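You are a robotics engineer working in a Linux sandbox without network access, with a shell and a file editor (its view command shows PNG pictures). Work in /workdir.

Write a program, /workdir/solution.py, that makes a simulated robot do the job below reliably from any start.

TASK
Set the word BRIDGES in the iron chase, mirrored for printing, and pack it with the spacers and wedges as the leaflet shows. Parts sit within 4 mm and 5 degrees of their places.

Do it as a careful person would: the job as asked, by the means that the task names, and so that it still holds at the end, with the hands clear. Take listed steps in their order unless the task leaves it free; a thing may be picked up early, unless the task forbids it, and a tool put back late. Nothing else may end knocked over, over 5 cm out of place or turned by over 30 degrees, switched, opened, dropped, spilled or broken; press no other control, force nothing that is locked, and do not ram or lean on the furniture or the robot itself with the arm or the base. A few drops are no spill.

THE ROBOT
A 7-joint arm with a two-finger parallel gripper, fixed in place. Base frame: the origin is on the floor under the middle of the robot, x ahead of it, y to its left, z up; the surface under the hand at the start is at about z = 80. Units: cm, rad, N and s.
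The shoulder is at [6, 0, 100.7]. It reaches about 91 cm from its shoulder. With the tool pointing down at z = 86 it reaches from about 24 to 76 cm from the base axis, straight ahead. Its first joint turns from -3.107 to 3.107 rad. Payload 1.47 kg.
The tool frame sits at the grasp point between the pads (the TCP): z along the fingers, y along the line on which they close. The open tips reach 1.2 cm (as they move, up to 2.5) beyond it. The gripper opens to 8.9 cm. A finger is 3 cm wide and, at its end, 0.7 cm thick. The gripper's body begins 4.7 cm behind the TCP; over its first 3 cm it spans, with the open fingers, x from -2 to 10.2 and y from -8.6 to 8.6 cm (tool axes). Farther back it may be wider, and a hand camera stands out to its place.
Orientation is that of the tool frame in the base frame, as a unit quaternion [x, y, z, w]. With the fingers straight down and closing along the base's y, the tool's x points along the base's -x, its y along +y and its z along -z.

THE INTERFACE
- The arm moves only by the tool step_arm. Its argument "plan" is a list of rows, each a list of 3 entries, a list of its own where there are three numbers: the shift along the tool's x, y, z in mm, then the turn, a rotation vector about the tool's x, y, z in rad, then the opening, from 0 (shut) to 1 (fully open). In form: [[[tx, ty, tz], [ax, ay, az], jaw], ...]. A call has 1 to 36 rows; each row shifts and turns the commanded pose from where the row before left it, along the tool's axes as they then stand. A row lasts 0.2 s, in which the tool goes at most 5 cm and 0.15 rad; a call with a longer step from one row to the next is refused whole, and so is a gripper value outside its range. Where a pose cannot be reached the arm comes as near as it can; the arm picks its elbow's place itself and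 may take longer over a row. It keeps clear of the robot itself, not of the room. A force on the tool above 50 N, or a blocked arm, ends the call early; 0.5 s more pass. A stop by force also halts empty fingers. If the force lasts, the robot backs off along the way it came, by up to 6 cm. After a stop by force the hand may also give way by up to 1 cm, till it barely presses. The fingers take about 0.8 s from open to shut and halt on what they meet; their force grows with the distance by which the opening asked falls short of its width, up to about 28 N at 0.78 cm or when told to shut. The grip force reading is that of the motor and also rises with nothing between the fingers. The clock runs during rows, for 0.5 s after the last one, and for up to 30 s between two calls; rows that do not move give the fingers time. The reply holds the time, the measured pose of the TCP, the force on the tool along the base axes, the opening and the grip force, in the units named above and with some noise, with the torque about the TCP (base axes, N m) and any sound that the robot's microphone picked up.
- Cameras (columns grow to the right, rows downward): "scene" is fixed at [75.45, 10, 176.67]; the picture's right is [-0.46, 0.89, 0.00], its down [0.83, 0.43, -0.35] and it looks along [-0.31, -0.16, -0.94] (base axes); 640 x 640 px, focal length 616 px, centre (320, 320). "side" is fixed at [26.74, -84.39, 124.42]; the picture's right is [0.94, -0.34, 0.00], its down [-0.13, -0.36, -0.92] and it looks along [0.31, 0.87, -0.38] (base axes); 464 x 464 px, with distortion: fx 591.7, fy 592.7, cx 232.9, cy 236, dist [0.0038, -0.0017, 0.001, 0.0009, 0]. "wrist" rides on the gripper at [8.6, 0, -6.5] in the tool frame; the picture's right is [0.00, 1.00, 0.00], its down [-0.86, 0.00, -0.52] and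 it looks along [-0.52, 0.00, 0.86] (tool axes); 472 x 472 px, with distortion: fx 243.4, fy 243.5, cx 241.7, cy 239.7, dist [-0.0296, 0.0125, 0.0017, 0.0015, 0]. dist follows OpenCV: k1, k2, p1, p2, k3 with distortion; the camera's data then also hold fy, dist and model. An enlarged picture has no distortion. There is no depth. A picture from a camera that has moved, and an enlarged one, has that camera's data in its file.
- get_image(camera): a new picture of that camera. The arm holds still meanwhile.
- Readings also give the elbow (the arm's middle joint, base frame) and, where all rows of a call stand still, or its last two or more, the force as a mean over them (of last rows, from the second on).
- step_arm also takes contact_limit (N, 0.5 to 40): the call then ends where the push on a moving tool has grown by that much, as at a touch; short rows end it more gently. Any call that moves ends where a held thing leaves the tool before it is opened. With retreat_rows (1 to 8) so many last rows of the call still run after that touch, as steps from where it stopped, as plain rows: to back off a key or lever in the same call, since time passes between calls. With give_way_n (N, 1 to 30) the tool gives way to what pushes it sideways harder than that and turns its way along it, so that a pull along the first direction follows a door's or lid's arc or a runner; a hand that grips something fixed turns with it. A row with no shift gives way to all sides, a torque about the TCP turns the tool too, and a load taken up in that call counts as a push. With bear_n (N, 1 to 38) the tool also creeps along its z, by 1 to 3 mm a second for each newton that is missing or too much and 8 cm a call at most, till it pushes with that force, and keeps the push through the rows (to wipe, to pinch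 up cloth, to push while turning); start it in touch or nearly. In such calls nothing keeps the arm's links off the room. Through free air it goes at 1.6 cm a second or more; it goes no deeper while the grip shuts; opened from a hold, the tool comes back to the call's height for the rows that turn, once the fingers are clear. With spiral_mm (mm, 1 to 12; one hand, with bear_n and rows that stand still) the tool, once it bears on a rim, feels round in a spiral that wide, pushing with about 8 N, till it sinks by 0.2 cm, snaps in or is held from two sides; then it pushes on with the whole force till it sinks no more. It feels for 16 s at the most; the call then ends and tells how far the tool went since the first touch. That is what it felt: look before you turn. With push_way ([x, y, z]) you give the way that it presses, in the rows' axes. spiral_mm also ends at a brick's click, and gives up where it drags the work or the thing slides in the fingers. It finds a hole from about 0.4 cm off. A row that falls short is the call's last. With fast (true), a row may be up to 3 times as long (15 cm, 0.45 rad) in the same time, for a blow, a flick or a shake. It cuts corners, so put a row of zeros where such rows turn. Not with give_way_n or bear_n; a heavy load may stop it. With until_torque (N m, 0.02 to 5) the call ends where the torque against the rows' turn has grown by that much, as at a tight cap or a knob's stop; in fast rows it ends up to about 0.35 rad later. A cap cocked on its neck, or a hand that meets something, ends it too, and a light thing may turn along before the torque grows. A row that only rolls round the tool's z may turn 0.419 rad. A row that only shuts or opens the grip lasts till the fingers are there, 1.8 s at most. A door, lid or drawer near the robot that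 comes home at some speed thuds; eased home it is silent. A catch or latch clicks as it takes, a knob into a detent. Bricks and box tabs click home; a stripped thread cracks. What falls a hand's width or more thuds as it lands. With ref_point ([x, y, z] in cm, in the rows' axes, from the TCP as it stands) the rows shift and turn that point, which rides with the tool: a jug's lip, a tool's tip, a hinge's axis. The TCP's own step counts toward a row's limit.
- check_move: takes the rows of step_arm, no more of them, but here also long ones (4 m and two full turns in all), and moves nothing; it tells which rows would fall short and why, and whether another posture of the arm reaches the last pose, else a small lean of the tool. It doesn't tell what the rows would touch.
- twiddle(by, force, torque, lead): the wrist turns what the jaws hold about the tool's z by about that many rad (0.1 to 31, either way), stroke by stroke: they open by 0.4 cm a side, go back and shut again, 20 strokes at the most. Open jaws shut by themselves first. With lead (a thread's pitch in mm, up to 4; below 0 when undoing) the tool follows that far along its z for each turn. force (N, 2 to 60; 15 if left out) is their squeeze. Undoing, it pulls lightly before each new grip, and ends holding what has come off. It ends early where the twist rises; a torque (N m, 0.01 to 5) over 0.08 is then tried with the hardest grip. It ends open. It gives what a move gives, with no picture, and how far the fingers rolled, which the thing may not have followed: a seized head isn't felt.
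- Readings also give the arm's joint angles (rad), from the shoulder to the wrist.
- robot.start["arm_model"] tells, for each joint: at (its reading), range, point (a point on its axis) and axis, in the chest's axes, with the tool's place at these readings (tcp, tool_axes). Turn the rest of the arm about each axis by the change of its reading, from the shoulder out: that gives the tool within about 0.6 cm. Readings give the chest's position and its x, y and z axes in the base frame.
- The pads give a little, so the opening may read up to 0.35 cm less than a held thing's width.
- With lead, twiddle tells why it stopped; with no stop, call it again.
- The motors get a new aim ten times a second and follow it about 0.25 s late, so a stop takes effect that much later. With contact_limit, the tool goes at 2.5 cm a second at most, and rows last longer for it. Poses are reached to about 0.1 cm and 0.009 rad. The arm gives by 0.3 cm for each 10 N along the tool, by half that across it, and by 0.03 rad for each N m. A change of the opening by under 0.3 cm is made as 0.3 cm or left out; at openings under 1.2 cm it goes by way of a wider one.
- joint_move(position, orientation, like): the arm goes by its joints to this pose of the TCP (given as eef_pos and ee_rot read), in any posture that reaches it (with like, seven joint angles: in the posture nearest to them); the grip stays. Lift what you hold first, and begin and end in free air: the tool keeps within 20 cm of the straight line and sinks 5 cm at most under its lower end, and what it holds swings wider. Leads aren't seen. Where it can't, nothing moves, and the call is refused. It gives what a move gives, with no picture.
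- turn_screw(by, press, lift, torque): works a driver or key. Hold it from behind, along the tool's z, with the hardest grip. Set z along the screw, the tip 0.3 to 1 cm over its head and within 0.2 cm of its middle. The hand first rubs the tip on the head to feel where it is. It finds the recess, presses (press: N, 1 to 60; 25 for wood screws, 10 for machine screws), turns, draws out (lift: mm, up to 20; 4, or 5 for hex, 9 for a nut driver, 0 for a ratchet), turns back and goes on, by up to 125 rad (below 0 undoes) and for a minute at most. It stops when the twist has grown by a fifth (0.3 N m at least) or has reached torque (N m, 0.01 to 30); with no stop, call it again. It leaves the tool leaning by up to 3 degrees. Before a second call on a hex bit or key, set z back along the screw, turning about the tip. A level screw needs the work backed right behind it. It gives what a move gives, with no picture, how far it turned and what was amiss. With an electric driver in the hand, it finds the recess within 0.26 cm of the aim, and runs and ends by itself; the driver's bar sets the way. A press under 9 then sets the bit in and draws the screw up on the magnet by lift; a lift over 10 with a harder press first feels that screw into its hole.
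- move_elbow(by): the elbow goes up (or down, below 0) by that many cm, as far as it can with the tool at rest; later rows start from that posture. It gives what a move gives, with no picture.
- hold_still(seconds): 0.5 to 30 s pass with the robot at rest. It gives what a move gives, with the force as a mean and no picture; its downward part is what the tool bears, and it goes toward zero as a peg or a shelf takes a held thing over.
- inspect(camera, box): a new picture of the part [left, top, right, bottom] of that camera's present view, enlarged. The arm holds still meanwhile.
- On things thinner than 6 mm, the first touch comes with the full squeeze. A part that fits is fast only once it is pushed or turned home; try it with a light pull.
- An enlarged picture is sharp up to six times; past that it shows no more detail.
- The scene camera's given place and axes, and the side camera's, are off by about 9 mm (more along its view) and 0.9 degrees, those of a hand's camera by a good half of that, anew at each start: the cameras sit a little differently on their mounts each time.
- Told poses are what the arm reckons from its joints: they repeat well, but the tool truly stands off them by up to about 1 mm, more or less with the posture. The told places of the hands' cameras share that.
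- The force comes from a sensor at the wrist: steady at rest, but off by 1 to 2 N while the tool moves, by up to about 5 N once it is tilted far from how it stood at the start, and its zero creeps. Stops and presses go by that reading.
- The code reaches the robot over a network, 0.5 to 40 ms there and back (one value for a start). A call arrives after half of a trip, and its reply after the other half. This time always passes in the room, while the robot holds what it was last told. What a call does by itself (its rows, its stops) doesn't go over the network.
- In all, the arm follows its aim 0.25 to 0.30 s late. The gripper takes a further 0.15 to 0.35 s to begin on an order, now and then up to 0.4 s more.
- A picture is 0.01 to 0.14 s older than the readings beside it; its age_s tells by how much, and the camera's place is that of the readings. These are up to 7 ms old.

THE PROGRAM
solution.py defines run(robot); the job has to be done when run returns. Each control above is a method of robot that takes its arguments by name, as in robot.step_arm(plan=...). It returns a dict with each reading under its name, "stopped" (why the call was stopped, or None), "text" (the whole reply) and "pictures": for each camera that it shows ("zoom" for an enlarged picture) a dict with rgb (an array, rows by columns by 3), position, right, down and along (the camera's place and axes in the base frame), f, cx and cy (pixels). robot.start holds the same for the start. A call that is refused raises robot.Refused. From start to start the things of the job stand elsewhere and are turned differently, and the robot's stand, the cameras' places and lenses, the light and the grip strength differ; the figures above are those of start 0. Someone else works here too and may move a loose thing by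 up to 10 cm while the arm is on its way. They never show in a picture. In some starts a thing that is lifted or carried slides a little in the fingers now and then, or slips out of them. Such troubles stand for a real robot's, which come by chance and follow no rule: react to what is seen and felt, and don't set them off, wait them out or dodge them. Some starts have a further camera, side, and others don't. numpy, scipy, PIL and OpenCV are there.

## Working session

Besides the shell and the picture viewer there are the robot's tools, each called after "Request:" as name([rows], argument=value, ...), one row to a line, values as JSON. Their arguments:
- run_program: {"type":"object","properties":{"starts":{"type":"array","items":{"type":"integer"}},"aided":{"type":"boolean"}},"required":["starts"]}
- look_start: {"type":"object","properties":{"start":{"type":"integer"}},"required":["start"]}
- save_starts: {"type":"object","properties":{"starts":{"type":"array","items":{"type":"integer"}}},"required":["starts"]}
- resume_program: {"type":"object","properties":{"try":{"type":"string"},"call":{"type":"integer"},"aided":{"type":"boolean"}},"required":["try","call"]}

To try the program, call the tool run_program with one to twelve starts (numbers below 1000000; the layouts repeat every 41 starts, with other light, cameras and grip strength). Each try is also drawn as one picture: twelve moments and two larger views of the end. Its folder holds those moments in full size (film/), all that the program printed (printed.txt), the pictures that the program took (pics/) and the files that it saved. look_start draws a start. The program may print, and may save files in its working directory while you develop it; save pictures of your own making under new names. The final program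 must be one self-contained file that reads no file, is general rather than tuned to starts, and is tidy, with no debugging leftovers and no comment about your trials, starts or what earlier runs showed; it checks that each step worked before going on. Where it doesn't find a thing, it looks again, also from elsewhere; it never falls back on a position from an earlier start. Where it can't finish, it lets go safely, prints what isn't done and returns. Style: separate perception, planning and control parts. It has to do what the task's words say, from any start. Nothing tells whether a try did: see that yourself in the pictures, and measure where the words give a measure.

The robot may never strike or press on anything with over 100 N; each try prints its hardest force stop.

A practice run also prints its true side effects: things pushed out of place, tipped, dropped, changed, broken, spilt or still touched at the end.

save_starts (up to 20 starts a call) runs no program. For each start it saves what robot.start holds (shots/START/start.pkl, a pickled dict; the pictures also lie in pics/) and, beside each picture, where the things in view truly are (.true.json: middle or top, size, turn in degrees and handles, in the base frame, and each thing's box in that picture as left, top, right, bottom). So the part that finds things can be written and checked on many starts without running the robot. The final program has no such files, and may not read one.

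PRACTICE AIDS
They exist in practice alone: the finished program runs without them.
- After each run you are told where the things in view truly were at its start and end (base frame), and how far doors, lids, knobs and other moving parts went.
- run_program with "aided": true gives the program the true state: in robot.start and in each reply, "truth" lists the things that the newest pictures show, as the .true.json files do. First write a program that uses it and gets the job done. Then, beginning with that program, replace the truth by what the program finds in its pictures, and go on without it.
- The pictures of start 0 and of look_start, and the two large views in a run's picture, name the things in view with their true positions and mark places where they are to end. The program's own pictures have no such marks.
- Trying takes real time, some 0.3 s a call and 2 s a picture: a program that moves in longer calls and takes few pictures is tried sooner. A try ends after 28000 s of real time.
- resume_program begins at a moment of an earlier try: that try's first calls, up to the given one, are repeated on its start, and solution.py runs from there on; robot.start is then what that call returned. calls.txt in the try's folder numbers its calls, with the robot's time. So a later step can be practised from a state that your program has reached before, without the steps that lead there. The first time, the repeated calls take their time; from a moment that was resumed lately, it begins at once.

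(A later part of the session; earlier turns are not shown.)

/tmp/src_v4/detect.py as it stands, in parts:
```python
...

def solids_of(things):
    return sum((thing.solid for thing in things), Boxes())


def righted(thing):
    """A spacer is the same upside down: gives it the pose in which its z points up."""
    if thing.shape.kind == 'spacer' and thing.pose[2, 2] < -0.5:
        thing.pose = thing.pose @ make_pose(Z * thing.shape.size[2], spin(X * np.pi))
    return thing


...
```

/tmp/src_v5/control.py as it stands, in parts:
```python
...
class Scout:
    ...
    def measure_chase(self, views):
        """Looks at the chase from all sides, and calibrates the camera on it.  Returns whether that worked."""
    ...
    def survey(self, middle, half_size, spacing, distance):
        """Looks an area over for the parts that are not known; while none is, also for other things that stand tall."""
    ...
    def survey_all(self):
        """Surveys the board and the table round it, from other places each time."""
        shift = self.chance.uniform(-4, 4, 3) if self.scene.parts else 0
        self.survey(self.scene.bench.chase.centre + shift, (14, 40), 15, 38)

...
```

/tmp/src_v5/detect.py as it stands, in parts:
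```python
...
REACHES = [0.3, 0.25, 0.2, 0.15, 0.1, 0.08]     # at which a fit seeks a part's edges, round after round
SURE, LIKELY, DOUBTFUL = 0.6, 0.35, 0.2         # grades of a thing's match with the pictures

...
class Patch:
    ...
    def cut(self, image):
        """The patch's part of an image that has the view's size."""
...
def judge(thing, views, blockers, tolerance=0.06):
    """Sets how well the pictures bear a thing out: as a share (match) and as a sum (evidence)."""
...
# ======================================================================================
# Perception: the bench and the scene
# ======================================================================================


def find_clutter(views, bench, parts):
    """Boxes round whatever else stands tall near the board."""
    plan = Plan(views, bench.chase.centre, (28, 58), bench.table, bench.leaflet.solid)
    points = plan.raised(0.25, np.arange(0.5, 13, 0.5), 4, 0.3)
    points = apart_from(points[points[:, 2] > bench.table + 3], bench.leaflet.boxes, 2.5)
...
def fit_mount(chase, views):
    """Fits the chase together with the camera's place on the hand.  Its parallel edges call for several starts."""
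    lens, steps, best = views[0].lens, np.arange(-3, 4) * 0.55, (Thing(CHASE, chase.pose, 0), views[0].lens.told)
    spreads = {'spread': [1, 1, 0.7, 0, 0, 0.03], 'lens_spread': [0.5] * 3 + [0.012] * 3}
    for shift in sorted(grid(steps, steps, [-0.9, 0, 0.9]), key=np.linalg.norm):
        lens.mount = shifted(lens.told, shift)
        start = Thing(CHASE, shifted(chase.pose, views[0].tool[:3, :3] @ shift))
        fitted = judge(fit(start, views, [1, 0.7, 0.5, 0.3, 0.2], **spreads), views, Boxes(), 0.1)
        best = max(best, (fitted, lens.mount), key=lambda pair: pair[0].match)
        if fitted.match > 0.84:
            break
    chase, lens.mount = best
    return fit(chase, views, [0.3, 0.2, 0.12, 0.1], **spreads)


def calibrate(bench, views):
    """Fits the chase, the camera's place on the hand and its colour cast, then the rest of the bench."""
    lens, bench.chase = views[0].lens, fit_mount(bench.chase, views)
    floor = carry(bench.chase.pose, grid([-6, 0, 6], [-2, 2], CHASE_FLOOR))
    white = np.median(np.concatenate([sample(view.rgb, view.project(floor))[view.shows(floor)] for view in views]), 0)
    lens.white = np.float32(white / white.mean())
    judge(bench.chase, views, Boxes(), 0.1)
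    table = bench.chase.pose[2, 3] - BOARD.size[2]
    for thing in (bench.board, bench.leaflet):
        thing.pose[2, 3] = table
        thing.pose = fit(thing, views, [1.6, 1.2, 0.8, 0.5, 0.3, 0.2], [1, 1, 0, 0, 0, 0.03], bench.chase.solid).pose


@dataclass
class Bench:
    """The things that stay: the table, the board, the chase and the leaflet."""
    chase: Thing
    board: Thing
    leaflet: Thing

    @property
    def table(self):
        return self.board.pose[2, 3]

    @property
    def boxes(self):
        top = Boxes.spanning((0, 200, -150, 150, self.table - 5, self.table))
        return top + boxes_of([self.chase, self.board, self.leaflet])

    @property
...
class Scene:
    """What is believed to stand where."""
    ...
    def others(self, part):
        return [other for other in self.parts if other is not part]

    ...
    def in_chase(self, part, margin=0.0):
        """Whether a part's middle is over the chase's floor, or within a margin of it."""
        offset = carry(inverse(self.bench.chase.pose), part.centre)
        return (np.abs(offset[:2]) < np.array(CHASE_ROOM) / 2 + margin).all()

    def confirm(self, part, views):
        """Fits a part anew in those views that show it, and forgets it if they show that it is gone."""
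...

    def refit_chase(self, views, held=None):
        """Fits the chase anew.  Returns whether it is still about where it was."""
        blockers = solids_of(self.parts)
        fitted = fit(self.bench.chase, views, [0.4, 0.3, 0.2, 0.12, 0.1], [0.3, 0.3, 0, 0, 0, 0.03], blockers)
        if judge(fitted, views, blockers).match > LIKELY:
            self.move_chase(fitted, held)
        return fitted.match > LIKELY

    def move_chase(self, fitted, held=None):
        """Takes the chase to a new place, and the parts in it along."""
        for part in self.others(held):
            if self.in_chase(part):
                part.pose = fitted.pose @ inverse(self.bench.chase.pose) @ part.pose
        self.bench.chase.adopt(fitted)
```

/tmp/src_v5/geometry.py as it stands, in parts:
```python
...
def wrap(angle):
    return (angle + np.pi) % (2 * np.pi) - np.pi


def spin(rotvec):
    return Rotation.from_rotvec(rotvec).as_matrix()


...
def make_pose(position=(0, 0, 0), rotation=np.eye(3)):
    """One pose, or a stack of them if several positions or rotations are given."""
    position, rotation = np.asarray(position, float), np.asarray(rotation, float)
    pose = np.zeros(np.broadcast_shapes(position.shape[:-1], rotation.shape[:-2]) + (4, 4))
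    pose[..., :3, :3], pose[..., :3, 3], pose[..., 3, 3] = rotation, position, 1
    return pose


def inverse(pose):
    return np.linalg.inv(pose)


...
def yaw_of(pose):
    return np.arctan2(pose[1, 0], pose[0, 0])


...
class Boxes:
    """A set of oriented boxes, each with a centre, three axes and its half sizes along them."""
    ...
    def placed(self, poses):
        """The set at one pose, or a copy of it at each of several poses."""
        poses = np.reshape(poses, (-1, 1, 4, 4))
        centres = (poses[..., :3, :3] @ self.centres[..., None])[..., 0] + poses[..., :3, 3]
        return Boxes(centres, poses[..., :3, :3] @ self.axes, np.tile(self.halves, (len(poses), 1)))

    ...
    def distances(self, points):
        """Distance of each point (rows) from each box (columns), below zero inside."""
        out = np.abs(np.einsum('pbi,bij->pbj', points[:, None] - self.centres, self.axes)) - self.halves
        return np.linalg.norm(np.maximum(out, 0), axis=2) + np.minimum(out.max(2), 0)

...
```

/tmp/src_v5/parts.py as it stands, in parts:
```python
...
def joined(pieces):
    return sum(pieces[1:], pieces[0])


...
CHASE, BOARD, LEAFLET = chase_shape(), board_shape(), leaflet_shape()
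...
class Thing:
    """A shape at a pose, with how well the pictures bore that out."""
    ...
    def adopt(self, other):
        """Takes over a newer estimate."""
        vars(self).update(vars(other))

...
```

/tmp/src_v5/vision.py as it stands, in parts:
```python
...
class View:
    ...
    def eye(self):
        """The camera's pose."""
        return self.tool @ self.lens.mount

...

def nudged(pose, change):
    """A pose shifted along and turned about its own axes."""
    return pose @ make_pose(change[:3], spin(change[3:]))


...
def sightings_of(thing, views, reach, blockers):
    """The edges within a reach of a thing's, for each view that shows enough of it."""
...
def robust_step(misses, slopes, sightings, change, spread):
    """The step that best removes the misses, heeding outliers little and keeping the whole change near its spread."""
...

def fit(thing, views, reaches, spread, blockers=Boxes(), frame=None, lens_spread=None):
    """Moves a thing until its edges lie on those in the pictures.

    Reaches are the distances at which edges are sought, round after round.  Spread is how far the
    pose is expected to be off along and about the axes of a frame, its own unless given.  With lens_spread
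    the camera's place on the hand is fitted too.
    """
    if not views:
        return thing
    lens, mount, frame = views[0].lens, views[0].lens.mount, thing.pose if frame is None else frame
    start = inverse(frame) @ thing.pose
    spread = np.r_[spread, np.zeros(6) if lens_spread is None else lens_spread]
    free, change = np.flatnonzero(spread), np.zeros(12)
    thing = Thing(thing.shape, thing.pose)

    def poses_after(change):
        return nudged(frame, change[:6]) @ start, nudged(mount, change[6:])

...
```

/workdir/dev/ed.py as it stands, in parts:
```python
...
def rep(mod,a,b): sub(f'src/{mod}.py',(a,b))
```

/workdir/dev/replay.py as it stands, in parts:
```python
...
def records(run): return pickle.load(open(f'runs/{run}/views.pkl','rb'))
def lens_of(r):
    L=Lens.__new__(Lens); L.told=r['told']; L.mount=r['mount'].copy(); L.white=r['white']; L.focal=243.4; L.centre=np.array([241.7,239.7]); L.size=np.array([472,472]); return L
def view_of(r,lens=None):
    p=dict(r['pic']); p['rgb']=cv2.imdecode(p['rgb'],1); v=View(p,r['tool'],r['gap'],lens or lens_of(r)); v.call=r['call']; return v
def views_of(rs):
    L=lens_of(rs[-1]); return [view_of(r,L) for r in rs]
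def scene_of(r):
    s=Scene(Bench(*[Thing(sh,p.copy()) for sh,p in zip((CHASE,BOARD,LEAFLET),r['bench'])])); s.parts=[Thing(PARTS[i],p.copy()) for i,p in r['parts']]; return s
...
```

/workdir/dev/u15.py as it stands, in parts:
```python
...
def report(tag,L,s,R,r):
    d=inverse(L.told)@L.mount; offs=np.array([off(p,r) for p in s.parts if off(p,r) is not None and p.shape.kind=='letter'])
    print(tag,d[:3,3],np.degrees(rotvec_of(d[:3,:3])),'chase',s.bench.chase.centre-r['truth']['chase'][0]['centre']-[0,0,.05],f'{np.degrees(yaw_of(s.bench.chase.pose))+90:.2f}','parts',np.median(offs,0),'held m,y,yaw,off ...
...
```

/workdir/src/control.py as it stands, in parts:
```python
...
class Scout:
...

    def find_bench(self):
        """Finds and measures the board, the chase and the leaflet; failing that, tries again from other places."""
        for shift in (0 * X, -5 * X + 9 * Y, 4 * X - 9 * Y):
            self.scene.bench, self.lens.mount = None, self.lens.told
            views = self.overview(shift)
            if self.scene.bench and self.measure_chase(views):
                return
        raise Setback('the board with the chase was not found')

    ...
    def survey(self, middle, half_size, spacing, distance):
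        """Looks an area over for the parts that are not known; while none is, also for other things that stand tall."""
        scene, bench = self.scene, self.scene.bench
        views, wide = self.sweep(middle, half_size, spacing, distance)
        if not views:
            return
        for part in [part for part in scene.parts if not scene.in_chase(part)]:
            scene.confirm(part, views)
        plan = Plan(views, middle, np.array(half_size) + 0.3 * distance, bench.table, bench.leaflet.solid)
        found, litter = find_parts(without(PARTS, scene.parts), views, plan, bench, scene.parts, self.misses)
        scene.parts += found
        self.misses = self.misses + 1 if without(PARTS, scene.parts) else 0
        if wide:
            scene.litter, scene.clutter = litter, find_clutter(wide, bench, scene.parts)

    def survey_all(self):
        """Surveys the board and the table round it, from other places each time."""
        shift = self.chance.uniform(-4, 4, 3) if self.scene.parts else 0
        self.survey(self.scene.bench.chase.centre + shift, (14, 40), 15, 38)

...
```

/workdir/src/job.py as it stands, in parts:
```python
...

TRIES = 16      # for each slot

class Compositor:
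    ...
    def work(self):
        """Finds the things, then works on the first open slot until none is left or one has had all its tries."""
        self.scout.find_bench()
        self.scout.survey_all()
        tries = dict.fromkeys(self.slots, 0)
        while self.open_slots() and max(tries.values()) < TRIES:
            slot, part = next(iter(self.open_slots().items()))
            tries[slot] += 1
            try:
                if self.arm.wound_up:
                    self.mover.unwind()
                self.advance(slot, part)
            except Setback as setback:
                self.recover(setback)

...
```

```bash
cd /workdir; cat dev/u15.py; echo ------; cat dev/u17.py; echo ------; cat dev/u18.py; echo -----; cat dev/trace.py; echo ----; cat dev/replay.py; echo ----; cat dev/ed.py; cat dev/mkheld.py; ls /tmp/held.pkl /tmp/src_v5
```

```text
from replay import *
import glob
def adjust(things, views, reaches, spreads, lens_spread, solid):
    lens=views[0].lens; told=lens.told; starts=[t.pose.copy() for t in things]
    d=inverse(told)@lens.mount
    change=np.zeros((len(things)+1,6)); change[-1]=np.r_[d[:3,3],rotvec_of(d[:3,:3])]
    spread=np.array([*spreads,lens_spread],float); free=np.flatnonzero(spread)
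    for reach in reaches:
        rows,ms,al=[],[],[]
        for i,t in enumerate(things):
            S=sightings_of(t,views,reach,solid+solids_of([o for o in things if o is not t]))
            if not S: continue
            def f(c): return np.concatenate([s.misses(nudged(starts[i],c[i]),nudged(told,c[-1])) for s in S])
            m=f(change); J=np.zeros((len(m),change.size))
            for k in free:
                if k//6 in (i,len(things)):
                    c=change.copy(); c.flat[k]+=1e-4; J[:,k]=(f(c)-m)/1e-4
            rows.append(J[:,free]); ms.append(m); al+=S
        change.flat[free]+=robust_step(np.concatenate(ms),np.concatenate(rows),al,change.flat[free],spread.flat[free])
        lens.mount=nudged(told,change[-1])
        for i,t in enumerate(things): t.pose=nudged(starts[i],change[i])
def held_score(R,L):
    o=[]
    for r in R:
        if r['gap']>1 and r['bench'] is not None and r['radius']==np.inf:
            s=scene_of(r); p=min(s.parts,key=lambda p:np.linalg.norm(p.centre-r['tool'][:3,3]))
            if p.shape.kind=='letter':
                v=view_of(r,L); f=judge(fit(p,[v],[.3,.2,.15,.1,.08],[.3,.3,.3,.03,.03,.03]),[v],Boxes())
                loc=(inverse(v.tool)@f.pose); c=carry(inverse(v.tool),f.centre); tr=off(f,r)
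                o.append([f.match,c[1],np.degrees(wrap(2*np.arctan2(loc[1,0],loc[0,0]))/2),*tr])
    return np.median(o,0) if o else None
def report(tag,L,s,R,r):
    d=inverse(L.told)@L.mount; offs=np.array([off(p,r) for p in s.parts if off(p,r) is not None and p.shape.kind=='letter'])
    print(tag,d[:3,3],np.degrees(rotvec_of(d[:3,:3])),'chase',s.bench.chase.centre-r['truth']['chase'][0]['centre']-[0,0,.05],f'{np.degrees(yaw_of(s.bench.chase.pose))+90:.2f}','parts',np.median(offs,0),'held m,y,yaw,off',held_score(R,L),flush=True)
if __name__=='__main__':
  for run in sys.argv[1:]:
    R=records(run); k=next(i for i,r in enumerate(R) if r['parts']); r=R[k]; L=lens_of(r)
    rs=[x for x in R[:k] if x['bench'] is None or x['radius']!=np.inf]; V=[view_of(x,L) for x in rs]; s=scene_of(r)
    print(run,len(V)); report(' before',L,s,R,r); t=time.process_time()
    adjust([s.bench.chase]+s.parts,V,[.4,.3,.25,.2,.15,.12,.1,.1],[[1,1,.7,0,0,.03]]+[[.5,.5,.5,.05,.05,.05]]*len(s.parts),[.5]*3+[.012]*3,s.bench.board.solid+s.bench.leaflet.solid)
    report(f' {time.process_time()-t:4.0f} s',L,s,R,r)
------
from replay import *
run='022_start21'; R=records(run)
rs=between_calls(R,620,626); V=views_of(rs); s=scene_of(rs[-1]); ch=s.bench.chase; bl=solids_of(s.parts)
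print(len(V),ch.centre,judge(ch,V,bl).match)
out=[]
for reaches in ([.4,.3,.2,.12,.1],[.2,.15,.12,.1]):
  for d in ([0,0,0],[.3,0,0],[-.3,0,0],[0,.3,0],[0,-.3,0]):
    f=judge(fit(Thing(CHASE,shifted(ch.pose,d)),V,reaches,[.3,.3,0,0,0,.03],bl),V,bl); print(reaches[0],d,f.centre,round(np.degrees(yaw_of(f.pose)),2),round(f.match,2)); out.append(f)
sheet([draw(v,[f],bl) for f in (out[0],max(out,key=lambda t:t.match)) for v in V],2)
------
from replay import *
import detect
H=pickle.load(open('/tmp/held.pkl','rb'))
def pads_of(view,gap):
    closing, up = view.tool[:3, 1], way_out(view.tool)
    return make_pose(carry(view.tool, Z * (tip_reach(gap) - 0.4)), np.array([np.cross(closing, up), closing, up]).T)
def truth_of(p,r):
    c=r['truth'].get(p.shape.name.lower(),[]); return min(c,key=lambda x:np.linalg.norm(p.centre-x['centre'])) if c else None
def evaluate(fn,part=slice(None),show=True):
    rng=np.random.default_rng(0); rows=[]; t0=time.process_time()
    for run,r,i in H[part]:
        p=scene_of(r).parts[i]; v=view_of(r); tr=truth_of(p,r); pads=pads_of(v,r['gap'])
        d=np.r_[0,0,rng.uniform(0,.45),0,rng.uniform(-.12,.12),0]
        if tr is None or np.linalg.norm(p.centre-tr['centre'])>1.5: continue
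        o=[]
        for q in (p,Thing(p.shape,nudged(pads,d)@inverse(pads)@p.pose)):
            f=fn(q,v,r['gap']); tl=np.degrees(tilt_of(f.pose)); tt=tr.get('tilt',0)
            e=pads[:3,:3].T@(f.centre-tr['centre']); o+=[e[0],e[2],min(abs(tl-tt),abs(180-tl-tt)),f.match]
        rows.append(o+[p.shape.kind=='letter',p.shape is LONG_SPACER])
        if show and (abs(o[1])>.3 or o[2]>4): print(run,r['call'],p.shape.name,np.round(o,2),'prior',pads[:3,:3].T@(p.centre-tr['centre']),round(np.degrees(tilt_of(p.pose))),tr.get('tilt'))
    A=np.array(rows,float)
    for nm,m in (('letters',A[:,8]>0),('long sp',A[:,9]>0),('other',A[:,8]+A[:,9]==0)):
        B=A[m]; print(nm,len(B),'rms',np.sqrt((B[:,:3]**2).mean(0)),'bad',((abs(B[:,1])>.3)|(B[:,2]>4)).sum(),'m',B[:,3].mean().round(2),'| slid rms',np.sqrt((B[:,4:7]**2).mean(0)),'bad',((abs(B[:,5])>.3)|(B[:,6]>4)).sum())
    print('cpu each',(time.process_time()-t0)/len(rows)/2)
if __name__=='__main__': evaluate(detect.fit_held)
-----
from job import *
import pickle, time, traceback
np.set_printoptions(precision=2, suppress=True, linewidth=220)
_L = open('trace.txt', 'w'); _S = dict(depth=0, truth={}, calls=0, t=0, views=[], comp=None)
def _log(*a): print(f"{_S['calls']:4d} {_S['t']:5.0f} " + ' ' * _S['depth'] + ' '.join(str(x) for x in a), file=_L, flush=True)
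def _nm(t): return t.shape.name if isinstance(t, Thing) else getattr(t, 'name', '')
def _true(t):
    c = [x for x in _S['truth'].get(t.shape.name.lower(), [])]
    if not c: return ''
    x = min(c, key=lambda x: np.linalg.norm(t.centre - x['centre'])); return f" true-off {t.centre - x['centre']} yaw {x.get('yaw')} tilt {x.get('tilt')}"
def _th(t): return f"{t.shape.name} {t.centre} yaw {np.degrees(yaw_of(t.pose)):.0f} tilt {np.degrees(tilt_of(t.pose)):.0f} m{t.match:.2f}/{t.evidence:.0f}" + _true(t)
class _Robot:
    def __init__(s, r): s.r = r; s.start = r.start; s.Refused = r.Refused
    def __getattr__(s, n):
        def f(**k):
            r = getattr(s.r, n)(**k); _S['calls'] += 1; _S['t'] = r.get('t', _S['t'])
            T = {}
            for x in r.get('truth', []):
                if 'centre' in x: T.setdefault(x['name'].replace(' block', '').replace('iron ', ''), []).append(x)
            _S['truth'].update(T)
            if n == 'step_arm' and (r['stopped'] or 'contact_limit' in k or 'bear_n' in k):
                _log(f"> {len(k['plan'])}r lim {k.get('contact_limit')} at {r['eef_pos']} F {r['force']} gap {r['finger_gap']}", str(r['stopped'] or '')[:110])
            if 'joint angles' in r: _S['q'] = np.round(r['joint angles'], 1)
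            if n == 'joint_move': _log('joint_move', _S['q'])
            if n == 'check_move' and r.get('would fall short'): _log('> short', str(r['would fall short'])[:160])
            return r
        return f
def _wrap(cls, name, after=None):
    old = getattr(cls, name)
    def f(self, *a, **k):
        _log(name, *[_nm(x) for x in a if _nm(x)]); _S['depth'] += 1; t0 = time.process_time()
        try:
            r = old(self, *a, **k)
            if after: after(self, r, *a)
            return r
        except Setback as e: (getattr(e, 'seen', 0) or _log('SETBACK', e)); e.seen = 1; raise
        finally: _S['depth'] -= 1
    setattr(cls, name, f)
def _parts(s, *a):
    for p in s.scene.parts: _log(_th(p))
    _log('clutter', s.scene.clutter.centres[:, :2].round(0).tolist()[:12], len(s.scene.clutter))
def _forme(s, *a):
    c = _S['comp']; o = []
    for sl, p in assign(c.slots, c.scene).items():
        if p and c.scene.in_chase(p, 1):
            e = sl.error(p, c.scene.bench.chase); ok = sl.is_filled_by(p, c.scene.bench.chase)
            o.append(f"{sl.name.replace('letter ', '')} {e[0][0]:.2f},{e[0][1]:.2f}" + (f",z{e[0][2]:.2f}" if abs(e[0][2]) > .1 else '') + (f" {np.degrees(e[1]).round(0)}" if np.linalg.norm(e[1]) > .025 else '') + (f' m{p.match:.2f}' if p.match < .65 else '') + ('' if ok else ' NOT'))
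    _log('FORME', ' | '.join(o))
_wrap(Scout, 'find_bench', lambda s, r: [_log(_th(t)) for t in vars(s.scene.bench).values()] if r else 0)
_wrap(Scout, 'survey', _parts); _wrap(Scout, 'examine', lambda s, r, p, *a: _log(_th(p), len(r), 'views')); _wrap(Scout, 'check_forme', _forme)
_wrap(Handler, 'pick', lambda s, r, p, *a: _log(r and f"gap {s.arm.gap} open {s.mover.grip.opening:.1f} stance {s.arm.aim} q {_S['q']}"))
for _n in 'advance recover set_aside'.split(): _wrap(Compositor, _n)
for _n in 'set_in put_down snug roll_over drag'.split(): _wrap(Handler, _n)
_work = Compositor.work
def _w(s):
    try: _work(s)
    except Exception: _log(traceback.format_exc()); raise
Compositor.work = _w
_fit_held = fit_held
def fit_held(part, view, gap):
    r = _fit_held(part, view, gap); d = inverse(view.tool) @ r.pose @ inverse(part.pose) @ view.tool
    _log('held', view.tool[:3, :3].T @ (r.centre - part.centre), np.degrees(rotvec_of(d[:3, :3])).round(1), _th(r)); return r
_refit = Scene.refit_chase
def _rf(s, *v):
    b = s.bench.chase.pose.copy(); r = _refit(s, *v); c = s.bench.chase
    _log('chase', r, (c.pose - b)[:2, 3], f'{np.degrees(yaw_of(c.pose) - yaw_of(b)):.1f} m{c.match:.2f}'); return r
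Scene.refit_chase = _rf
_snap = Scout.snap
def _sn(s, point, radius):
    old = s.arm.picture; got = []
    s.arm.picture = lambda *a: got.append(old(*a)) or got[0]
    v = _snap(s, point, radius); del s.arm.picture
    p = dict(got[0]); p['rgb'] = cv2.imencode('.jpg', p['rgb'], [1, 97, cv2.IMWRITE_JPEG_SAMPLING_FACTOR, cv2.IMWRITE_JPEG_SAMPLING_FACTOR_444])[1]
    sc = s.scene; b = sc.bench
    _S['views'].append(dict(call=_S['calls'], pic=p, tool=s.arm.tool.copy(), gap=s.arm.gap, mount=s.lens.mount.copy(), told=s.lens.told, white=s.lens.white,
        parts=[(PARTS.index(t.shape), t.pose.copy()) for t in sc.parts], bench=b and [t.pose.copy() for t in vars(b).values()], truth=dict(_S['truth']), radius=radius))
    return v
Scout.snap = _sn
_init = Compositor.__init__
def _in(s, r): _init(s, r); _S['comp'] = s
Compositor.__init__ = _in
_run = run
def run(robot):
    try: _run(_Robot(robot))
    except Exception: _log(traceback.format_exc()); print(traceback.format_exc()[-700:])
    print('calls', _S['calls'], 't', _S['t'], 'cpu', round(time.process_time()))
    pickle.dump(_S['views'], open('views.pkl', 'wb'))
----
"""Replay helpers: views.pkl of a traced run -> View objects, scenes, truths"""
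from data import *
from planning import *
def records(run): return pickle.load(open(f'runs/{run}/views.pkl','rb'))
def lens_of(r):
    L=Lens.__new__(Lens); L.told=r['told']; L.mount=r['mount'].copy(); L.white=r['white']; L.focal=243.4; L.centre=np.array([241.7,239.7]); L.size=np.array([472,472]); return L
def view_of(r,lens=None):
    p=dict(r['pic']); p['rgb']=cv2.imdecode(p['rgb'],1); v=View(p,r['tool'],r['gap'],lens or lens_of(r)); v.call=r['call']; return v
def views_of(rs):
    L=lens_of(rs[-1]); return [view_of(r,L) for r in rs]
def scene_of(r):
    s=Scene(Bench(*[Thing(sh,p.copy()) for sh,p in zip((CHASE,BOARD,LEAFLET),r['bench'])])); s.parts=[Thing(PARTS[i],p.copy()) for i,p in r['parts']]; return s
def between_calls(R,a,b): return [r for r in R if a<=r['call']<=b]
def off(t,r):
    c=r['truth'].get(t.shape.name.lower(),[])
    if not c: return None
    x=min(c,key=lambda x:np.linalg.norm(t.centre-x['centre'])); return t.centre-x['centre']
def named(s,n): return [p for p in s.parts if p.shape.name==n]
----
def sub(path, *pairs):
    s=open(path).read()
    for a,b in pairs:
        assert s.count(a)==1,(path,a,s.count(a))
        s=s.replace(a,b)
    open(path,'w').write(s)
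def cut(path,start,end,new):
    s=open(path).read(); i=s.index(start); j=s.index(end,i) if end else len(s); open(path,'w').write(s[:i]+new+s[j:])
def rep(mod,a,b): sub(f'src/{mod}.py',(a,b))
from replay import *
import glob
out=[]
for run in sorted(glob.glob('runs/01[5789]_*/views.pkl')+glob.glob('runs/022*/views.pkl')):
    run=run.split('/')[1]; R=records(run)
    for r in R:
        if r['gap']>.5 and r['bench'] is not None and r['radius'] in (np.inf,6) and r['parts']:
            s=scene_of(r); i=min(range(len(s.parts)),key=lambda i:s.parts[i].boxes.distances(r['tool'][None,:3,3]+r['tool'][:3,2]*1.8).min())
            out.append((run,r,i))
pickle.dump(out,open('/tmp/held.pkl','wb')); print(len(out))
/tmp/held.pkl

/tmp/src_v5:
arm.py
control.py
detect.py
geometry.py
hand.py
head.py
job.py
parts.py
planning.py
vision.py
```

```bash
cd /workdir; cat > /tmp/e1.py <<'EOF'
import sys; sys.path.insert(0,'dev')
from ed import *
cut('src/detect.py','    def refit_chase(self','    def move_chase(', '''    def refit_chase(self, views, held=None):
        """Fits the chase anew, as one with the parts in it.  Returns whether it is still about where it was."""
        inside = [part for part in self.others(held) if self.in_chase(part)]
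        forme, blockers = forme_of(self.bench.chase, inside), solids_of([p for p in self.parts if p not in inside])
        near, far = (judge(fit(forme, views, reaches, CHASE_SPREAD, blockers), views, blockers)
                     for reaches in (REACHES[3:], [0.4, *REACHES]))
        fitted = Thing(CHASE, (far if far.match > near.match + 0.02 else near).pose)
        if judge(fitted, views, solids_of(self.parts)).match > LIKELY:
            self.move_chase(fitted, held)
        return fitted.match > LIKELY

    def trim_chase(self, views):
        """Fits the chase alone round the parts in it.  Its parallel edges call for several starts."""
        chase, blockers = self.bench.chase, solids_of(self.parts)
        starts = [Thing(CHASE, chase.pose @ make_pose(0.3 * way)) for way in (0 * X, X, -X, Y, -Y)]
        fits = [judge(fit(start, views, REACHES[3:], CHASE_SPREAD, blockers), views, blockers) for start in starts]
        best = max(fits, key=lambda thing: thing.match + 0.04 * (thing is fits[0]))
        if best.match > LIKELY:
            chase.adopt(best)

''')
rep('detect','''SURE, LIKELY, DOUBTFUL =''','''CHASE_SPREAD = [0.3, 0.3, 0, 0, 0, 0.03]        # how far the chase may have slid and turned between two looks
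SURE, LIKELY, DOUBTFUL =''')
rep('parts','''def solids_of(things):
    return sum((thing.solid for thing in things), Boxes())
''','''def solids_of(things):
    return sum((thing.solid for thing in things), Boxes())


def forme_of(chase, parts):
    """The chase and some parts in it as one rigid thing."""
    back, things = inverse(chase.pose), [chase, *parts]
    marks = joined([thing.shape.marks.placed(back @ thing.pose) for thing in things])
    return Thing(replace(CHASE, solid=solids_of(things).placed(back), marks=marks), chase.pose)
''')
rep('control','''            scene.confirm(part, views)
        for slot in slots:''','''            scene.confirm(part, views)
        scene.trim_chase(views)
        for slot in slots:''')
EOF
python3 /tmp/e1.py; cat > dev/u19.py <<'EOF'
from replay import *
import glob, detect
def old_refit(self, views, held=None):
    blockers = solids_of(self.parts)
    fitted = fit(self.bench.chase, views, [0.4, 0.3, 0.2, 0.12, 0.1], [0.3, 0.3, 0, 0, 0, 0.03], blockers)
    if judge(fitted, views, blockers).match > LIKELY: self.move_chase(fitted, held)
    return fitted.match > LIKELY
def err(s,r,base):
    t=r['truth']['chase'][0]; return np.r_[(s.bench.chase.centre-t['centre'])[:2], np.degrees(wrap(2*(yaw_of(s.bench.chase.pose)-np.radians(t.get('yaw',-90))))/2)]-base
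rng=np.random.default_rng(0)
for run in sys.argv[1:]:
    R=records(run); k=next(i for i,r in enumerate(R) if r['parts']); base=err(scene_of(R[k]),R[k],0); out={}
    t0=time.process_time()
    for i,r in enumerate(R):
        if r['bench'] is None or not r['parts']: continue
        s=scene_of(r)
        if r['radius']==14 and R[i-1]['radius']==14 and R[i-2]['radius']!=14: rs=R[i-1:i+1]; kind='forme'; hi=None
        elif r['radius']==np.inf and r['gap']>.5:
            hi=min(range(len(s.parts)),key=lambda i:s.parts[i].boxes.distances(r['tool'][None,:3,3]+r['tool'][:3,2]*1.8).min())
            if not s.in_chase(s.parts[hi],3): continue
            rs=[r]; kind='held'
        else: continue
        if np.abs(err(s,r,base)[:2]).max()>.8: continue
        V=views_of(rs); d=make_pose(np.r_[rng.uniform(-.3,.3,2),0],spin(Z*rng.uniform(-.015,.015)))
        for pert in (0,1):
          for nm in ('old','new'):
            s=scene_of(r); held=None if hi is None else s.parts[hi]
            if pert: s.move_chase(Thing(CHASE,s.bench.chase.pose@d),held)
            e0=err(s,r,base)
            ok=(old_refit if nm=='old' else Scene.refit_chase)(s,V,held)
            if nm=='new' and kind=='forme':
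                for p in [p for p in s.parts if s.in_chase(p,1)]: s.confirm(p,V)
                s.trim_chase(V)
            e=err(s,r,base); out.setdefault((kind,pert,nm),[]).append([*e,ok])
            if nm=='new' and (np.abs(e[:2]).max()>.2 or not ok): print('  ',r['call'],kind,pert,nm,e0,e,ok,round(s.bench.chase.match,2))
    print(run,'base',base,round(time.process_time()-t0),'s')
    for key,v in sorted(out.items()):
        v=np.array(v,float); print('  ',key,len(v),'rms',np.sqrt((v[:,:3]**2).mean(0)),'max',np.abs(v[:,:3]).max(0),'lost',int((1-v[:,3]).sum()),flush=True)
EOF
cd /workdir; head -20 dev/data.py; ls runs | tail -50 | tr '\n' ' '; (python3 dev/u19.py 022_start21 > /tmp/o1.txt 2>&1 &  python3 dev/u19.py 022_start22 022_start24 > /tmp/o2.txt 2>&1; wait); cat /tmp/o1.txt /tmp/o2.txt
```

```text
import pickle,glob,sys,time
sys.path.insert(0,'src'); sys.path.insert(0,'dev')
import numpy as np, cv2
np.set_printoptions(precision=2,suppress=True,linewidth=200)
RUNS={int(f.split('start')[1].split('/')[0]):f for f in sorted(glob.glob('runs/0*/survey.pkl'))}
def load(s): return pickle.load(open(RUNS[s],'rb'))
def sheet(ims,cols,name='pics/m1.png'):
    h=max(i.shape[0] for i in ims); w=max(i.shape[1] for i in ims); rows=-(-len(ims)//cols); m=np.zeros((rows*h,cols*w,3),'u1')
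    for k,i in enumerate(ims):
        if i.ndim==2: i=np.dstack([i]*3)
        m[k//cols*h:k//cols*h+i.shape[0],k%cols*w:k%cols*w+i.shape[1]]=np.clip(i,0,255)
    cv2.imwrite(name,m[...,::-1])
def views(D):
    from vision import Lens,View,make_pose,Rotation
    st=D['start']; lens=Lens(st['pictures']['wrist'],make_pose(st['eef_pos'],Rotation.from_quat(st['ee_rot']).as_matrix()))
    return lens,{tag:View(p,T,g,lens) for tag,p,T,g in D['log'] if tag!='scene'}
def true_thing(t):
    import parts as P
    n=t['name']; S={s.name.lower():s for s in P.LETTERS+[P.LONG_SPACER,P.SHORT_SPACER,P.LONG_WEDGE,P.SHORT_WEDGE]}
    S.update({'iron chase':P.CHASE,'typesetting board':P.BOARD})
013_start0 013_start13 013_start17 013_start2 014_start1 014_start3 014_start4 014_start5 014_start8 014_start9 015_start1 015_start3 015_start4 015_start5 015_start8 015_start9 016_start5 017_start1 017_start3 017_start5 017_start6 017_start8 017_start9 018_start10 018_start11 018_start12 018_start14 018_start15 018_start3 018_start7 018_start9 019_start0 019_start12 019_start16 019_start18 019_start19 019_start7 020_start49 020_start50 020_start51 020_start55 021_start20 021_start21 021_start22 021_start23 021_start24 021_start25 022_start21 022_start22 022_start24    200 held 1 new [-0.29 -0.25  0.32] [-0.01 -0.25  0.02] True 0.7
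   647 held 0 new [0.37 0.   0.01] [ 0.35 -0.02 -0.04] True 0.36
   647 held 1 new [0.65 0.04 0.01] [ 0.35 -0.02 -0.04] True 0.37
   678 held 0 new [0.37 0.   0.01] [ 0.38 -0.06 -0.07] True 0.46
   678 held 1 new [0.45 0.05 0.86] [ 0.38 -0.06 -0.04] True 0.43
   706 held 0 new [0.37 0.   0.01] [0.37 0.   0.01] False 1.0
   706 held 1 new [ 0.35 -0.27  0.45] [ 0.35 -0.27  0.45] False 1.0
   734 held 0 new [0.37 0.   0.01] [ 0.37 -0.04  0.08] True 0.51
   734 held 1 new [0.39 0.   0.5 ] [ 0.37 -0.04  0.09] True 0.5
   762 held 0 new [0.37 0.   0.01] [ 0.34 -0.01  0.09] True 0.47
   762 held 1 new [0.51 0.05 0.37] [ 0.34 -0.01  0.1 ] True 0.47
   793 held 0 new [0.37 0.   0.01] [ 0.36 -0.05  0.29] True 0.5
   793 held 1 new [ 0.14 -0.26  0.4 ] [ 0.28 -0.06  1.37] True 0.44
   821 held 0 new [0.37 0.   0.01] [ 0.37 -0.04  0.06] True 0.48
   821 held 1 new [ 0.65 -0.25 -0.83] [ 0.65 -0.25 -0.83] False 1.0
   912 held 0 new [ 0.4  -0.03 -0.05] [ 0.42 -0.07 -0.18] True 0.41
   912 held 1 new [ 0.66 -0.21 -0.45] [ 0.42 -0.07 -0.18] True 0.4
   940 held 0 new [ 0.4  -0.03 -0.05] [ 0.38  0.04 -0.12] True 0.44
   940 held 1 new [ 0.37 -0.05  0.69] [ 0.38  0.04 -0.11] True 0.43
   971 held 0 new [ 0.4  -0.03 -0.05] [ 0.4  -0.03 -0.05] False 1.0
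   971 held 1 new [0.54 0.25 0.15] [0.54 0.25 0.15] False 1.0
   999 held 0 new [ 0.4  -0.03 -0.05] [ 0.32 -0.03 -0.01] True 0.37
   999 held 1 new [ 0.54  0.26 -0.88] [ 0.32 -0.03 -0.02] True 0.36
022_start21 base [0.04 0.03 0.02] 91 s
   ('forme', 0, 'new') 15 rms [0.02 0.03 0.04] max [0.04 0.05 0.08] lost 0
   ('forme', 0, 'old') 15 rms [0.2  0.03 0.05] max [0.4  0.05 0.07] lost 0
   ('forme', 1, 'new') 15 rms [0.02 0.03 0.04] max [0.04 0.05 0.08] lost 0
   ('forme', 1, 'old') 15 rms [0.21 0.03 0.05] max [0.41 0.05 0.08] lost 0
   ('held', 0, 'new') 24 rms [0.25 0.04 0.09] max [0.42 0.07 0.29] lost 2
   ('held', 0, 'old') 24 rms [0.15 0.05 0.33] max [0.57 0.11 1.26] lost 0
   ('held', 1, 'new') 24 rms [0.28 0.11 0.35] max [0.65 0.27 1.37] lost 3
   ('held', 1, 'old') 24 rms [0.32 0.09 0.43] max [0.85 0.26 1.14] lost 0
   788 held 0 new [-0.03 -0.02  0.08] [ 0.23 -0.05  0.24] True 0.67
   788 held 1 new [ 0.26 -0.27 -0.75] [ 0.23 -0.06 -0.14] True 0.65
022_start22 base [-0.    0.06  0.62] 87 s
   ('forme', 0, 'new') 14 rms [0.04 0.06 0.07] max [0.09 0.12 0.11] lost 0
   ('forme', 0, 'old') 14 rms [0.04 0.05 0.07] max [0.09 0.12 0.11] lost 0
   ('forme', 1, 'new') 14 rms [0.04 0.05 0.07] max [0.09 0.12 0.11] lost 0
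   ('forme', 1, 'old') 14 rms [0.2  0.05 0.09] max [0.47 0.12 0.16] lost 0
   ('held', 0, 'new') 18 rms [0.13 0.05 0.13] max [0.23 0.1  0.32] lost 0
   ('held', 0, 'old') 18 rms [0.11 0.05 0.17] max [0.23 0.1  0.4 ] lost 0
   ('held', 1, 'new') 18 rms [0.13 0.05 0.16] max [0.23 0.13 0.33] lost 0
   ('held', 1, 'old') 18 rms [0.14 0.06 0.19] max [0.32 0.13 0.44] lost 0
022_start24 base [-0.12  0.09  0.05] 76 s
   ('forme', 0, 'new') 13 rms [0.06 0.03 0.05] max [0.1  0.06 0.12] lost 0
   ('forme', 0, 'old') 13 rms [0.06 0.03 0.05] max [0.1  0.06 0.13] lost 0
   ('forme', 1, 'new') 13 rms [0.06 0.03 0.05] max [0.1  0.06 0.12] lost 0
   ('forme', 1, 'old') 13 rms [0.12 0.03 0.05] max [0.38 0.06 0.12] lost 0
   ('held', 0, 'new') 12 rms [0.06 0.03 0.06] max [0.09 0.07 0.14] lost 0
   ('held', 0, 'old') 12 rms [0.06 0.04 0.21] max [0.13 0.11 0.49] lost 0
   ('held', 1, 'new') 12 rms [0.06 0.07 0.06] max [0.09 0.2  0.14] lost 0
   ('held', 1, 'old') 12 rms [0.11 0.11 0.21] max [0.3  0.25 0.41] lost 0
```

```bash
cd /workdir; cat > /tmp/e2.py <<'EOF'
import sys; sys.path.insert(0,'dev')
from ed import *
cut('src/vision.py','def fit(thing, views',None,'''def fit_together(things, frames, spreads, lens_spread, views, reaches, blockers):
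    """Moves things, and the camera's place on the hand, until the things' edges lie on those in the pictures.

    A spread is how far a pose is expected to be off along and about the axes of its frame.
    Reaches are the distances at which edges are sought, round after round.
    """
    lens, things = views[0].lens, [Thing(thing.shape, thing.pose) for thing in things]
    frames, spread = np.array([*frames, lens.mount]), np.ravel([*spreads, lens_spread])
    starts = inverse(frames) @ [*(thing.pose for thing in things), lens.mount]
    free, change = np.flatnonzero(spread), np.zeros(len(spread))

    def poses_after(change):
        moves = change.reshape(-1, 6)
        return frames @ make_pose(moves[:, :3], spin(moves[:, 3:])) @ starts

    def misses_after(change, groups):
        *poses, mount = poses_after(change)
        return np.concatenate([sighting.misses(pose, mount) for pose, group in zip(poses, groups) for sighting in group])

    for reach in reaches:
        groups = [sightings_of(thing, views, reach, blockers + solids_of(t for t in things if t is not thing))
                  for thing in things]
        if not any(groups):
            break
        misses = misses_after(change, groups)
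        slopes = np.array([misses_after(change + step, groups) - misses for step in 1e-4 * np.eye(len(spread))[free]])
        change[free] += robust_step(misses, slopes.T / 1e-4, sum(groups, []), change[free], spread[free])
        *poses, lens.mount = poses_after(change)
        things = [Thing(thing.shape, pose) for thing, pose in zip(things, poses)]
    return things


def fit(thing, views, reaches, spread, blockers=Boxes(), frame=None, lens_spread=np.zeros(6)):
    """Fits one thing to the pictures; its spread is in its own frame unless another is given."""
    frame = thing.pose if frame is None else frame
    return fit_together([thing], [frame], [spread], lens_spread, views, reaches, blockers)[0] if views else thing
''')
cut('src/vision.py','def nudged(','@dataclass\nclass Sighting','')
rep('detect','''    spreads = {'spread': [1, 1, 0.7, 0, 0, 0.03], 'lens_spread': [0.5] * 3 + [0.012] * 3}
''','''    spreads = {'spread': FIRST_SPREAD, 'lens_spread': LENS_SPREAD}
''')
rep('detect','''CHASE_SPREAD = [0.3, 0.3, 0, 0, 0, 0.03]        # how far the chase may have slid and turned between two looks
''','')
rep('detect','''# Perception: the bench and the scene
# ======================================================================================

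''','''# Perception: the bench and the scene
# ======================================================================================

LENS_SPREAD = [0.5, 0.5, 0.5, 0.012, 0.012, 0.012]      # how far the camera may be off its told place on the hand
FIRST_SPREAD = [1, 1, 0.7, 0, 0, 0.03]                  # how far the chase may be off as long as the camera is
CHASE_SPREAD = [0.3, 0.3, 0, 0, 0, 0.03]                # how far it may have slid and turned between two looks

''')
cut('src/detect.py','    judge(bench.chase, views, Boxes(), 0.1)\n    table','@dataclass\nclass Bench','''    judge(bench.chase, views, Boxes(), 0.1)
    fit_bench(bench, views)


def fit_bench(bench, views):
    """Fits the board and the leaflet, at the height that the chase gives."""
    table = bench.chase.pose[2, 3] - BOARD.size[2]
    for thing in (bench.board, bench.leaflet):
        thing.pose[2, 3] = table
        thing.pose = fit(thing, views, [1.6, 1.2, 0.8, 0.5, 0.3, 0.2], [1, 1, 0, 0, 0, 0.03], bench.chase.solid).pose


def recalibrate(bench, parts, views):
    """Fits the camera's place on the hand once more, together with the chase and the parts round it."""
    things, spreads = [bench.chase, *parts], [FIRST_SPREAD] + [[0.5, 0.5, 0.5, 0.05, 0.05, 0.05]] * len(parts)
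    fitted = fit_together(things, [thing.pose for thing in things], spreads, LENS_SPREAD, views, [0.4, *REACHES],
                          solids_of([bench.board, bench.leaflet]))
    for thing, other in zip(things, fitted):
        thing.pose = other.pose
    fit_bench(bench, views)


''')
rep('control','''    def find_bench(self):
        """Finds and measures the board, the chase and the leaflet; failing that, tries again from other places."""
''','''    def take_stock(self):
        """Finds the bench and the parts, and calibrates the camera on them."""
        views = self.find_bench()
        views += self.survey_all()
        recalibrate(self.scene.bench, self.scene.parts, views)

    def find_bench(self):
        """Finds and measures the board, the chase and the leaflet, if need be from other places.  Returns the views."""
''')
rep('control','''            if self.scene.bench and self.measure_chase(views):
                return
''','''            if self.scene.bench and self.measure_chase(views):
                return views
''')
rep('control','''        """Looks an area over for the parts that are not known; while none is, also for other things that stand tall."""
''','''        """Looks an area over for the parts that are not known; while none is, also for other things that stand tall.

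        Returns the views.
        """
''')
rep('control','''        if not views:
            return
        for part in [part for part in scene.parts if not''','''        if not views:
            return views
        for part in [part for part in scene.parts if not''')
rep('control','''find_clutter(wide, bench, scene.parts)
''','''find_clutter(wide, bench, scene.parts)
        return views
''')
rep('control','''        self.survey(self.scene.bench.chase.centre + shift''','''        return self.survey(self.scene.bench.chase.centre + shift''')
rep('job','''        self.scout.find_bench()
        self.scout.survey_all()
''','''        self.scout.take_stock()
''')
rep('job','TRIES = 16 ','TRIES = 24 ')
EOF
python3 /tmp/e2.py; grep -n "nudged" -r src dev/*.py | cut -c1-80; cat >> dev/replay.py <<'EOF'
def nudged(pose, change): return pose @ make_pose(change[:3], spin(change[3:]))
EOF
cat > dev/u20.py <<'EOF'
from u15 import *
for run in sys.argv[1:]:
    R=records(run); k=next(i for i,r in enumerate(R) if r['parts']); r=R[k]; L=lens_of(r)
    rs=[x for x in R[:k] if x['bench'] is None or x['radius']!=np.inf]; V=[view_of(x,L) for x in rs]; s=scene_of(r)
    print(run,len(V)); report(' before',L,s,R,r); t=time.process_time(); b0=s.bench.board.pose.copy(); l0=s.bench.leaflet.pose.copy()
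    recalibrate(s.bench,s.parts,V)
    report(f' {time.process_time()-t:4.0f} s',L,s,R,r); print('   board',(s.bench.board.pose-b0)[:3,3],'leaflet',(s.bench.leaflet.pose-l0)[:3,3])
EOF
(python3 dev/u20.py 022_start21 022_start22 022_start24 019_start0 019_start12 > /tmp/o1.txt 2>&1 &  python3 dev/u20.py 019_start16 019_start18 019_start19 019_start7 018_start3 > /tmp/o2.txt 2>&1; wait); cat /tmp/o1.txt /tmp/o2.txt
```

```text
dev/u15.py:13:            def f(c): return np.concatenate([s.misses(nudged(start
dev/u15.py:20:        lens.mount=nudged(told,change[-1])
dev/u15.py:21:        for i,t in enumerate(things): t.pose=nudged(starts[i],chan
dev/u18.py:16:        for q in (p,Thing(p.shape,nudged(pads,d)@inverse(pads)@p.p
022_start21 27
 before [-0.07 -0.08  0.29] [-0.13  0.57  0.45] chase [0.04 0.03 0.01] 0.02 parts [ 0.06  0.03 -0.13] held m,y,yaw,off [ 0.61  0.01 -0.09  0.06 -0.07 -0.04]
    9 s [-0.07 -0.1   0.26] [-0.19  0.58  0.43] chase [0.03 0.03 0.03] 0.03 parts [ 0.04  0.03 -0.05] held m,y,yaw,off [ 0.62  0.01 -0.1   0.05 -0.06 -0.02]
   board [-0.   -0.    0.02] leaflet [-0.01 -0.04  0.02]
022_start22 27
 before [-0.05  0.16  0.09] [ 0.27 -0.61 -0.47] chase [-0.    0.06  0.12] 0.62 parts [-0.   -0.04  0.11] held m,y,yaw,off [ 0.47  0.11 -0.21  0.12  0.03  0.14]
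   11 s [0.01 0.19 0.18] [ 0.37 -0.92  0.  ] chase [0.01 0.05 0.07] 0.03 parts [-0.01  0.04  0.03] held m,y,yaw,off [ 0.47  0.08 -0.05  0.08  0.02  0.09]
   board [ 0.01  0.05 -0.05] leaflet [-0.   -0.31 -0.05]
022_start24 27
 before [ 0.21 -0.12 -0.21] [-0.32 -0.08 -0.3 ] chase [-0.12  0.09 -0.02] 0.05 parts [-0.11 -0.01  0.02] held m,y,yaw,off [ 0.59  0.03 -0.04 -0.02  0.04 -0.04]
   11 s [ 0.24 -0.14 -0.18] [-0.35 -0.16 -0.33] chase [-0.11  0.09 -0.03] 0.07 parts [-0.13  0.02  0.01] held m,y,yaw,off [ 0.59  0.05 -0.05  0.    0.04 -0.06]
   board [ 0.02  0.01 -0.01] leaflet [-0.03 -0.15 -0.01]
019_start0 27
 before [ 0.38 -0.12 -0.39] [ 0.67  0.12 -0.11] chase [-0.07 -0.    0.09] 0.03 parts [-0.07 -0.02  0.05] held m,y,yaw,off [ 0.66  0.01 -0.2  -0.03 -0.08  0.06]
   10 s [ 0.37 -0.1  -0.34] [ 0.73  0.12 -0.07] chase [-0.07 -0.    0.06] -0.02 parts [-0.06 -0.02 -0.01] held m,y,yaw,off [ 0.65 -0.   -0.2  -0.04 -0.11  0.04]
   board [ 0.02  0.01 -0.03] leaflet [ 0.01 -0.02 -0.03]
019_start12 27
 before [-0.05 -0.13 -0.87] [-0.22  0.11 -0.01] chase [0.04 0.05 0.03] 0.01 parts [ 0.03  0.04 -0.06] held m,y,yaw,off [ 0.68 -0.01 -0.05  0.02  0.   -0.03]
   11 s [-0.05 -0.11 -0.84] [-0.19  0.1  -0.03] chase [0.04 0.05 0.01] 0.03 parts [ 0.03  0.05 -0.07] held m,y,yaw,off [ 0.67 -0.01 -0.04  0.03 -0.   -0.05]
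   board [ 0.01 -0.01 -0.02] leaflet [ 0.41 -0.11 -0.02]
019_start16 27
 before [ 0.03  0.9  -0.04] [0.07 0.2  0.04] chase [ 0.02  0.02 -0.  ] 0.01 parts [ 0.03  0.02 -0.05] held m,y,yaw,off [ 0.73 -0.01  0.02  0.02 -0.04 -0.  ]
    9 s [ 0.05  0.88 -0.04] [0.04 0.17 0.01] chase [ 0.02  0.02 -0.  ] 0.03 parts [ 0.02  0.03 -0.05] held m,y,yaw,off [ 0.73 -0.   -0.05  0.03 -0.03 -0.01]
   board [-0.84  0.09 -0.  ] leaflet [ 0.01 -0.01 -0.  ]
019_start18 27
 before [ 0.11 -0.5   0.8 ] [ 0.46  0.49 -0.37] chase [ 0.    0.04 -0.01] 0.03 parts [-0.02  0.04 -0.03] held m,y,yaw,off [ 0.71 -0.01 -0.06  0.02 -0.   -0.01]
   11 s [ 0.11 -0.5   0.81] [ 0.48  0.49 -0.39] chase [ 0.    0.05 -0.01] 0.04 parts [-0.02  0.04 -0.05] held m,y,yaw,off [ 0.7  -0.01 -0.07  0.03 -0.   -0.02]
   board [ 0.01 -0.01 -0.  ] leaflet [ 0.31 -0.12 -0.  ]
019_start19 27
 before [-0.45 -0.27 -0.6 ] [-0.18 -0.06 -0.01] chase [-0.02  0.   -0.01] 0.04 parts [-0.03 -0.    0.01] held m,y,yaw,off [ 0.62  0.02 -0.03  0.02 -0.01  0.02]
   10 s [-0.45 -0.26 -0.51] [-0.11 -0.06  0.  ] chase [-0.02  0.   -0.07] 0.04 parts [-0.02  0.01 -0.08] held m,y,yaw,off [ 0.62  0.02 -0.02  0.02 -0.05 -0.05]
   board [ 0.02  0.   -0.06] leaflet [-0.16 -0.02 -0.06]
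019_start7 27
 before [ 0.41  0.07 -0.19] [-0.13 -0.1  -0.17] chase [ 0.03  0.02 -0.01] 0.01 parts [ 0.06  0.02 -0.04] held m,y,yaw,off [ 0.65  0.   -0.27  0.03 -0.03 -0.05]
   10 s [ 0.41  0.03 -0.18] [-0.21 -0.09 -0.18] chase [ 0.03  0.02 -0.03] 0.01 parts [ 0.03  0.02 -0.07] held m,y,yaw,off [ 0.65  0.   -0.26  0.03 -0.01 -0.07]
   board [ 0.01 -0.   -0.01] leaflet [-0.01  0.01 -0.01]
018_start3 27
 before [ 0.73 -0.17  1.05] [-0.06  0.19 -0.25] chase [-0.01  0.07 -0.01] 0.05 parts [-0.01  0.05 -0.04] held m,y,yaw,off [ 0.65 -0.01 -0.09 -0.01  0.01 -0.02]
   11 s [ 0.73 -0.18  1.07] [-0.08  0.19 -0.24] chase [-0.01  0.07 -0.03] 0.04 parts [-0.02  0.06 -0.07] held m,y,yaw,off [ 0.65 -0.01 -0.09 -0.01  0.01 -0.04]
   board [ 0.    0.01 -0.02] leaflet [-0.23 -0.04 -0.02]
```

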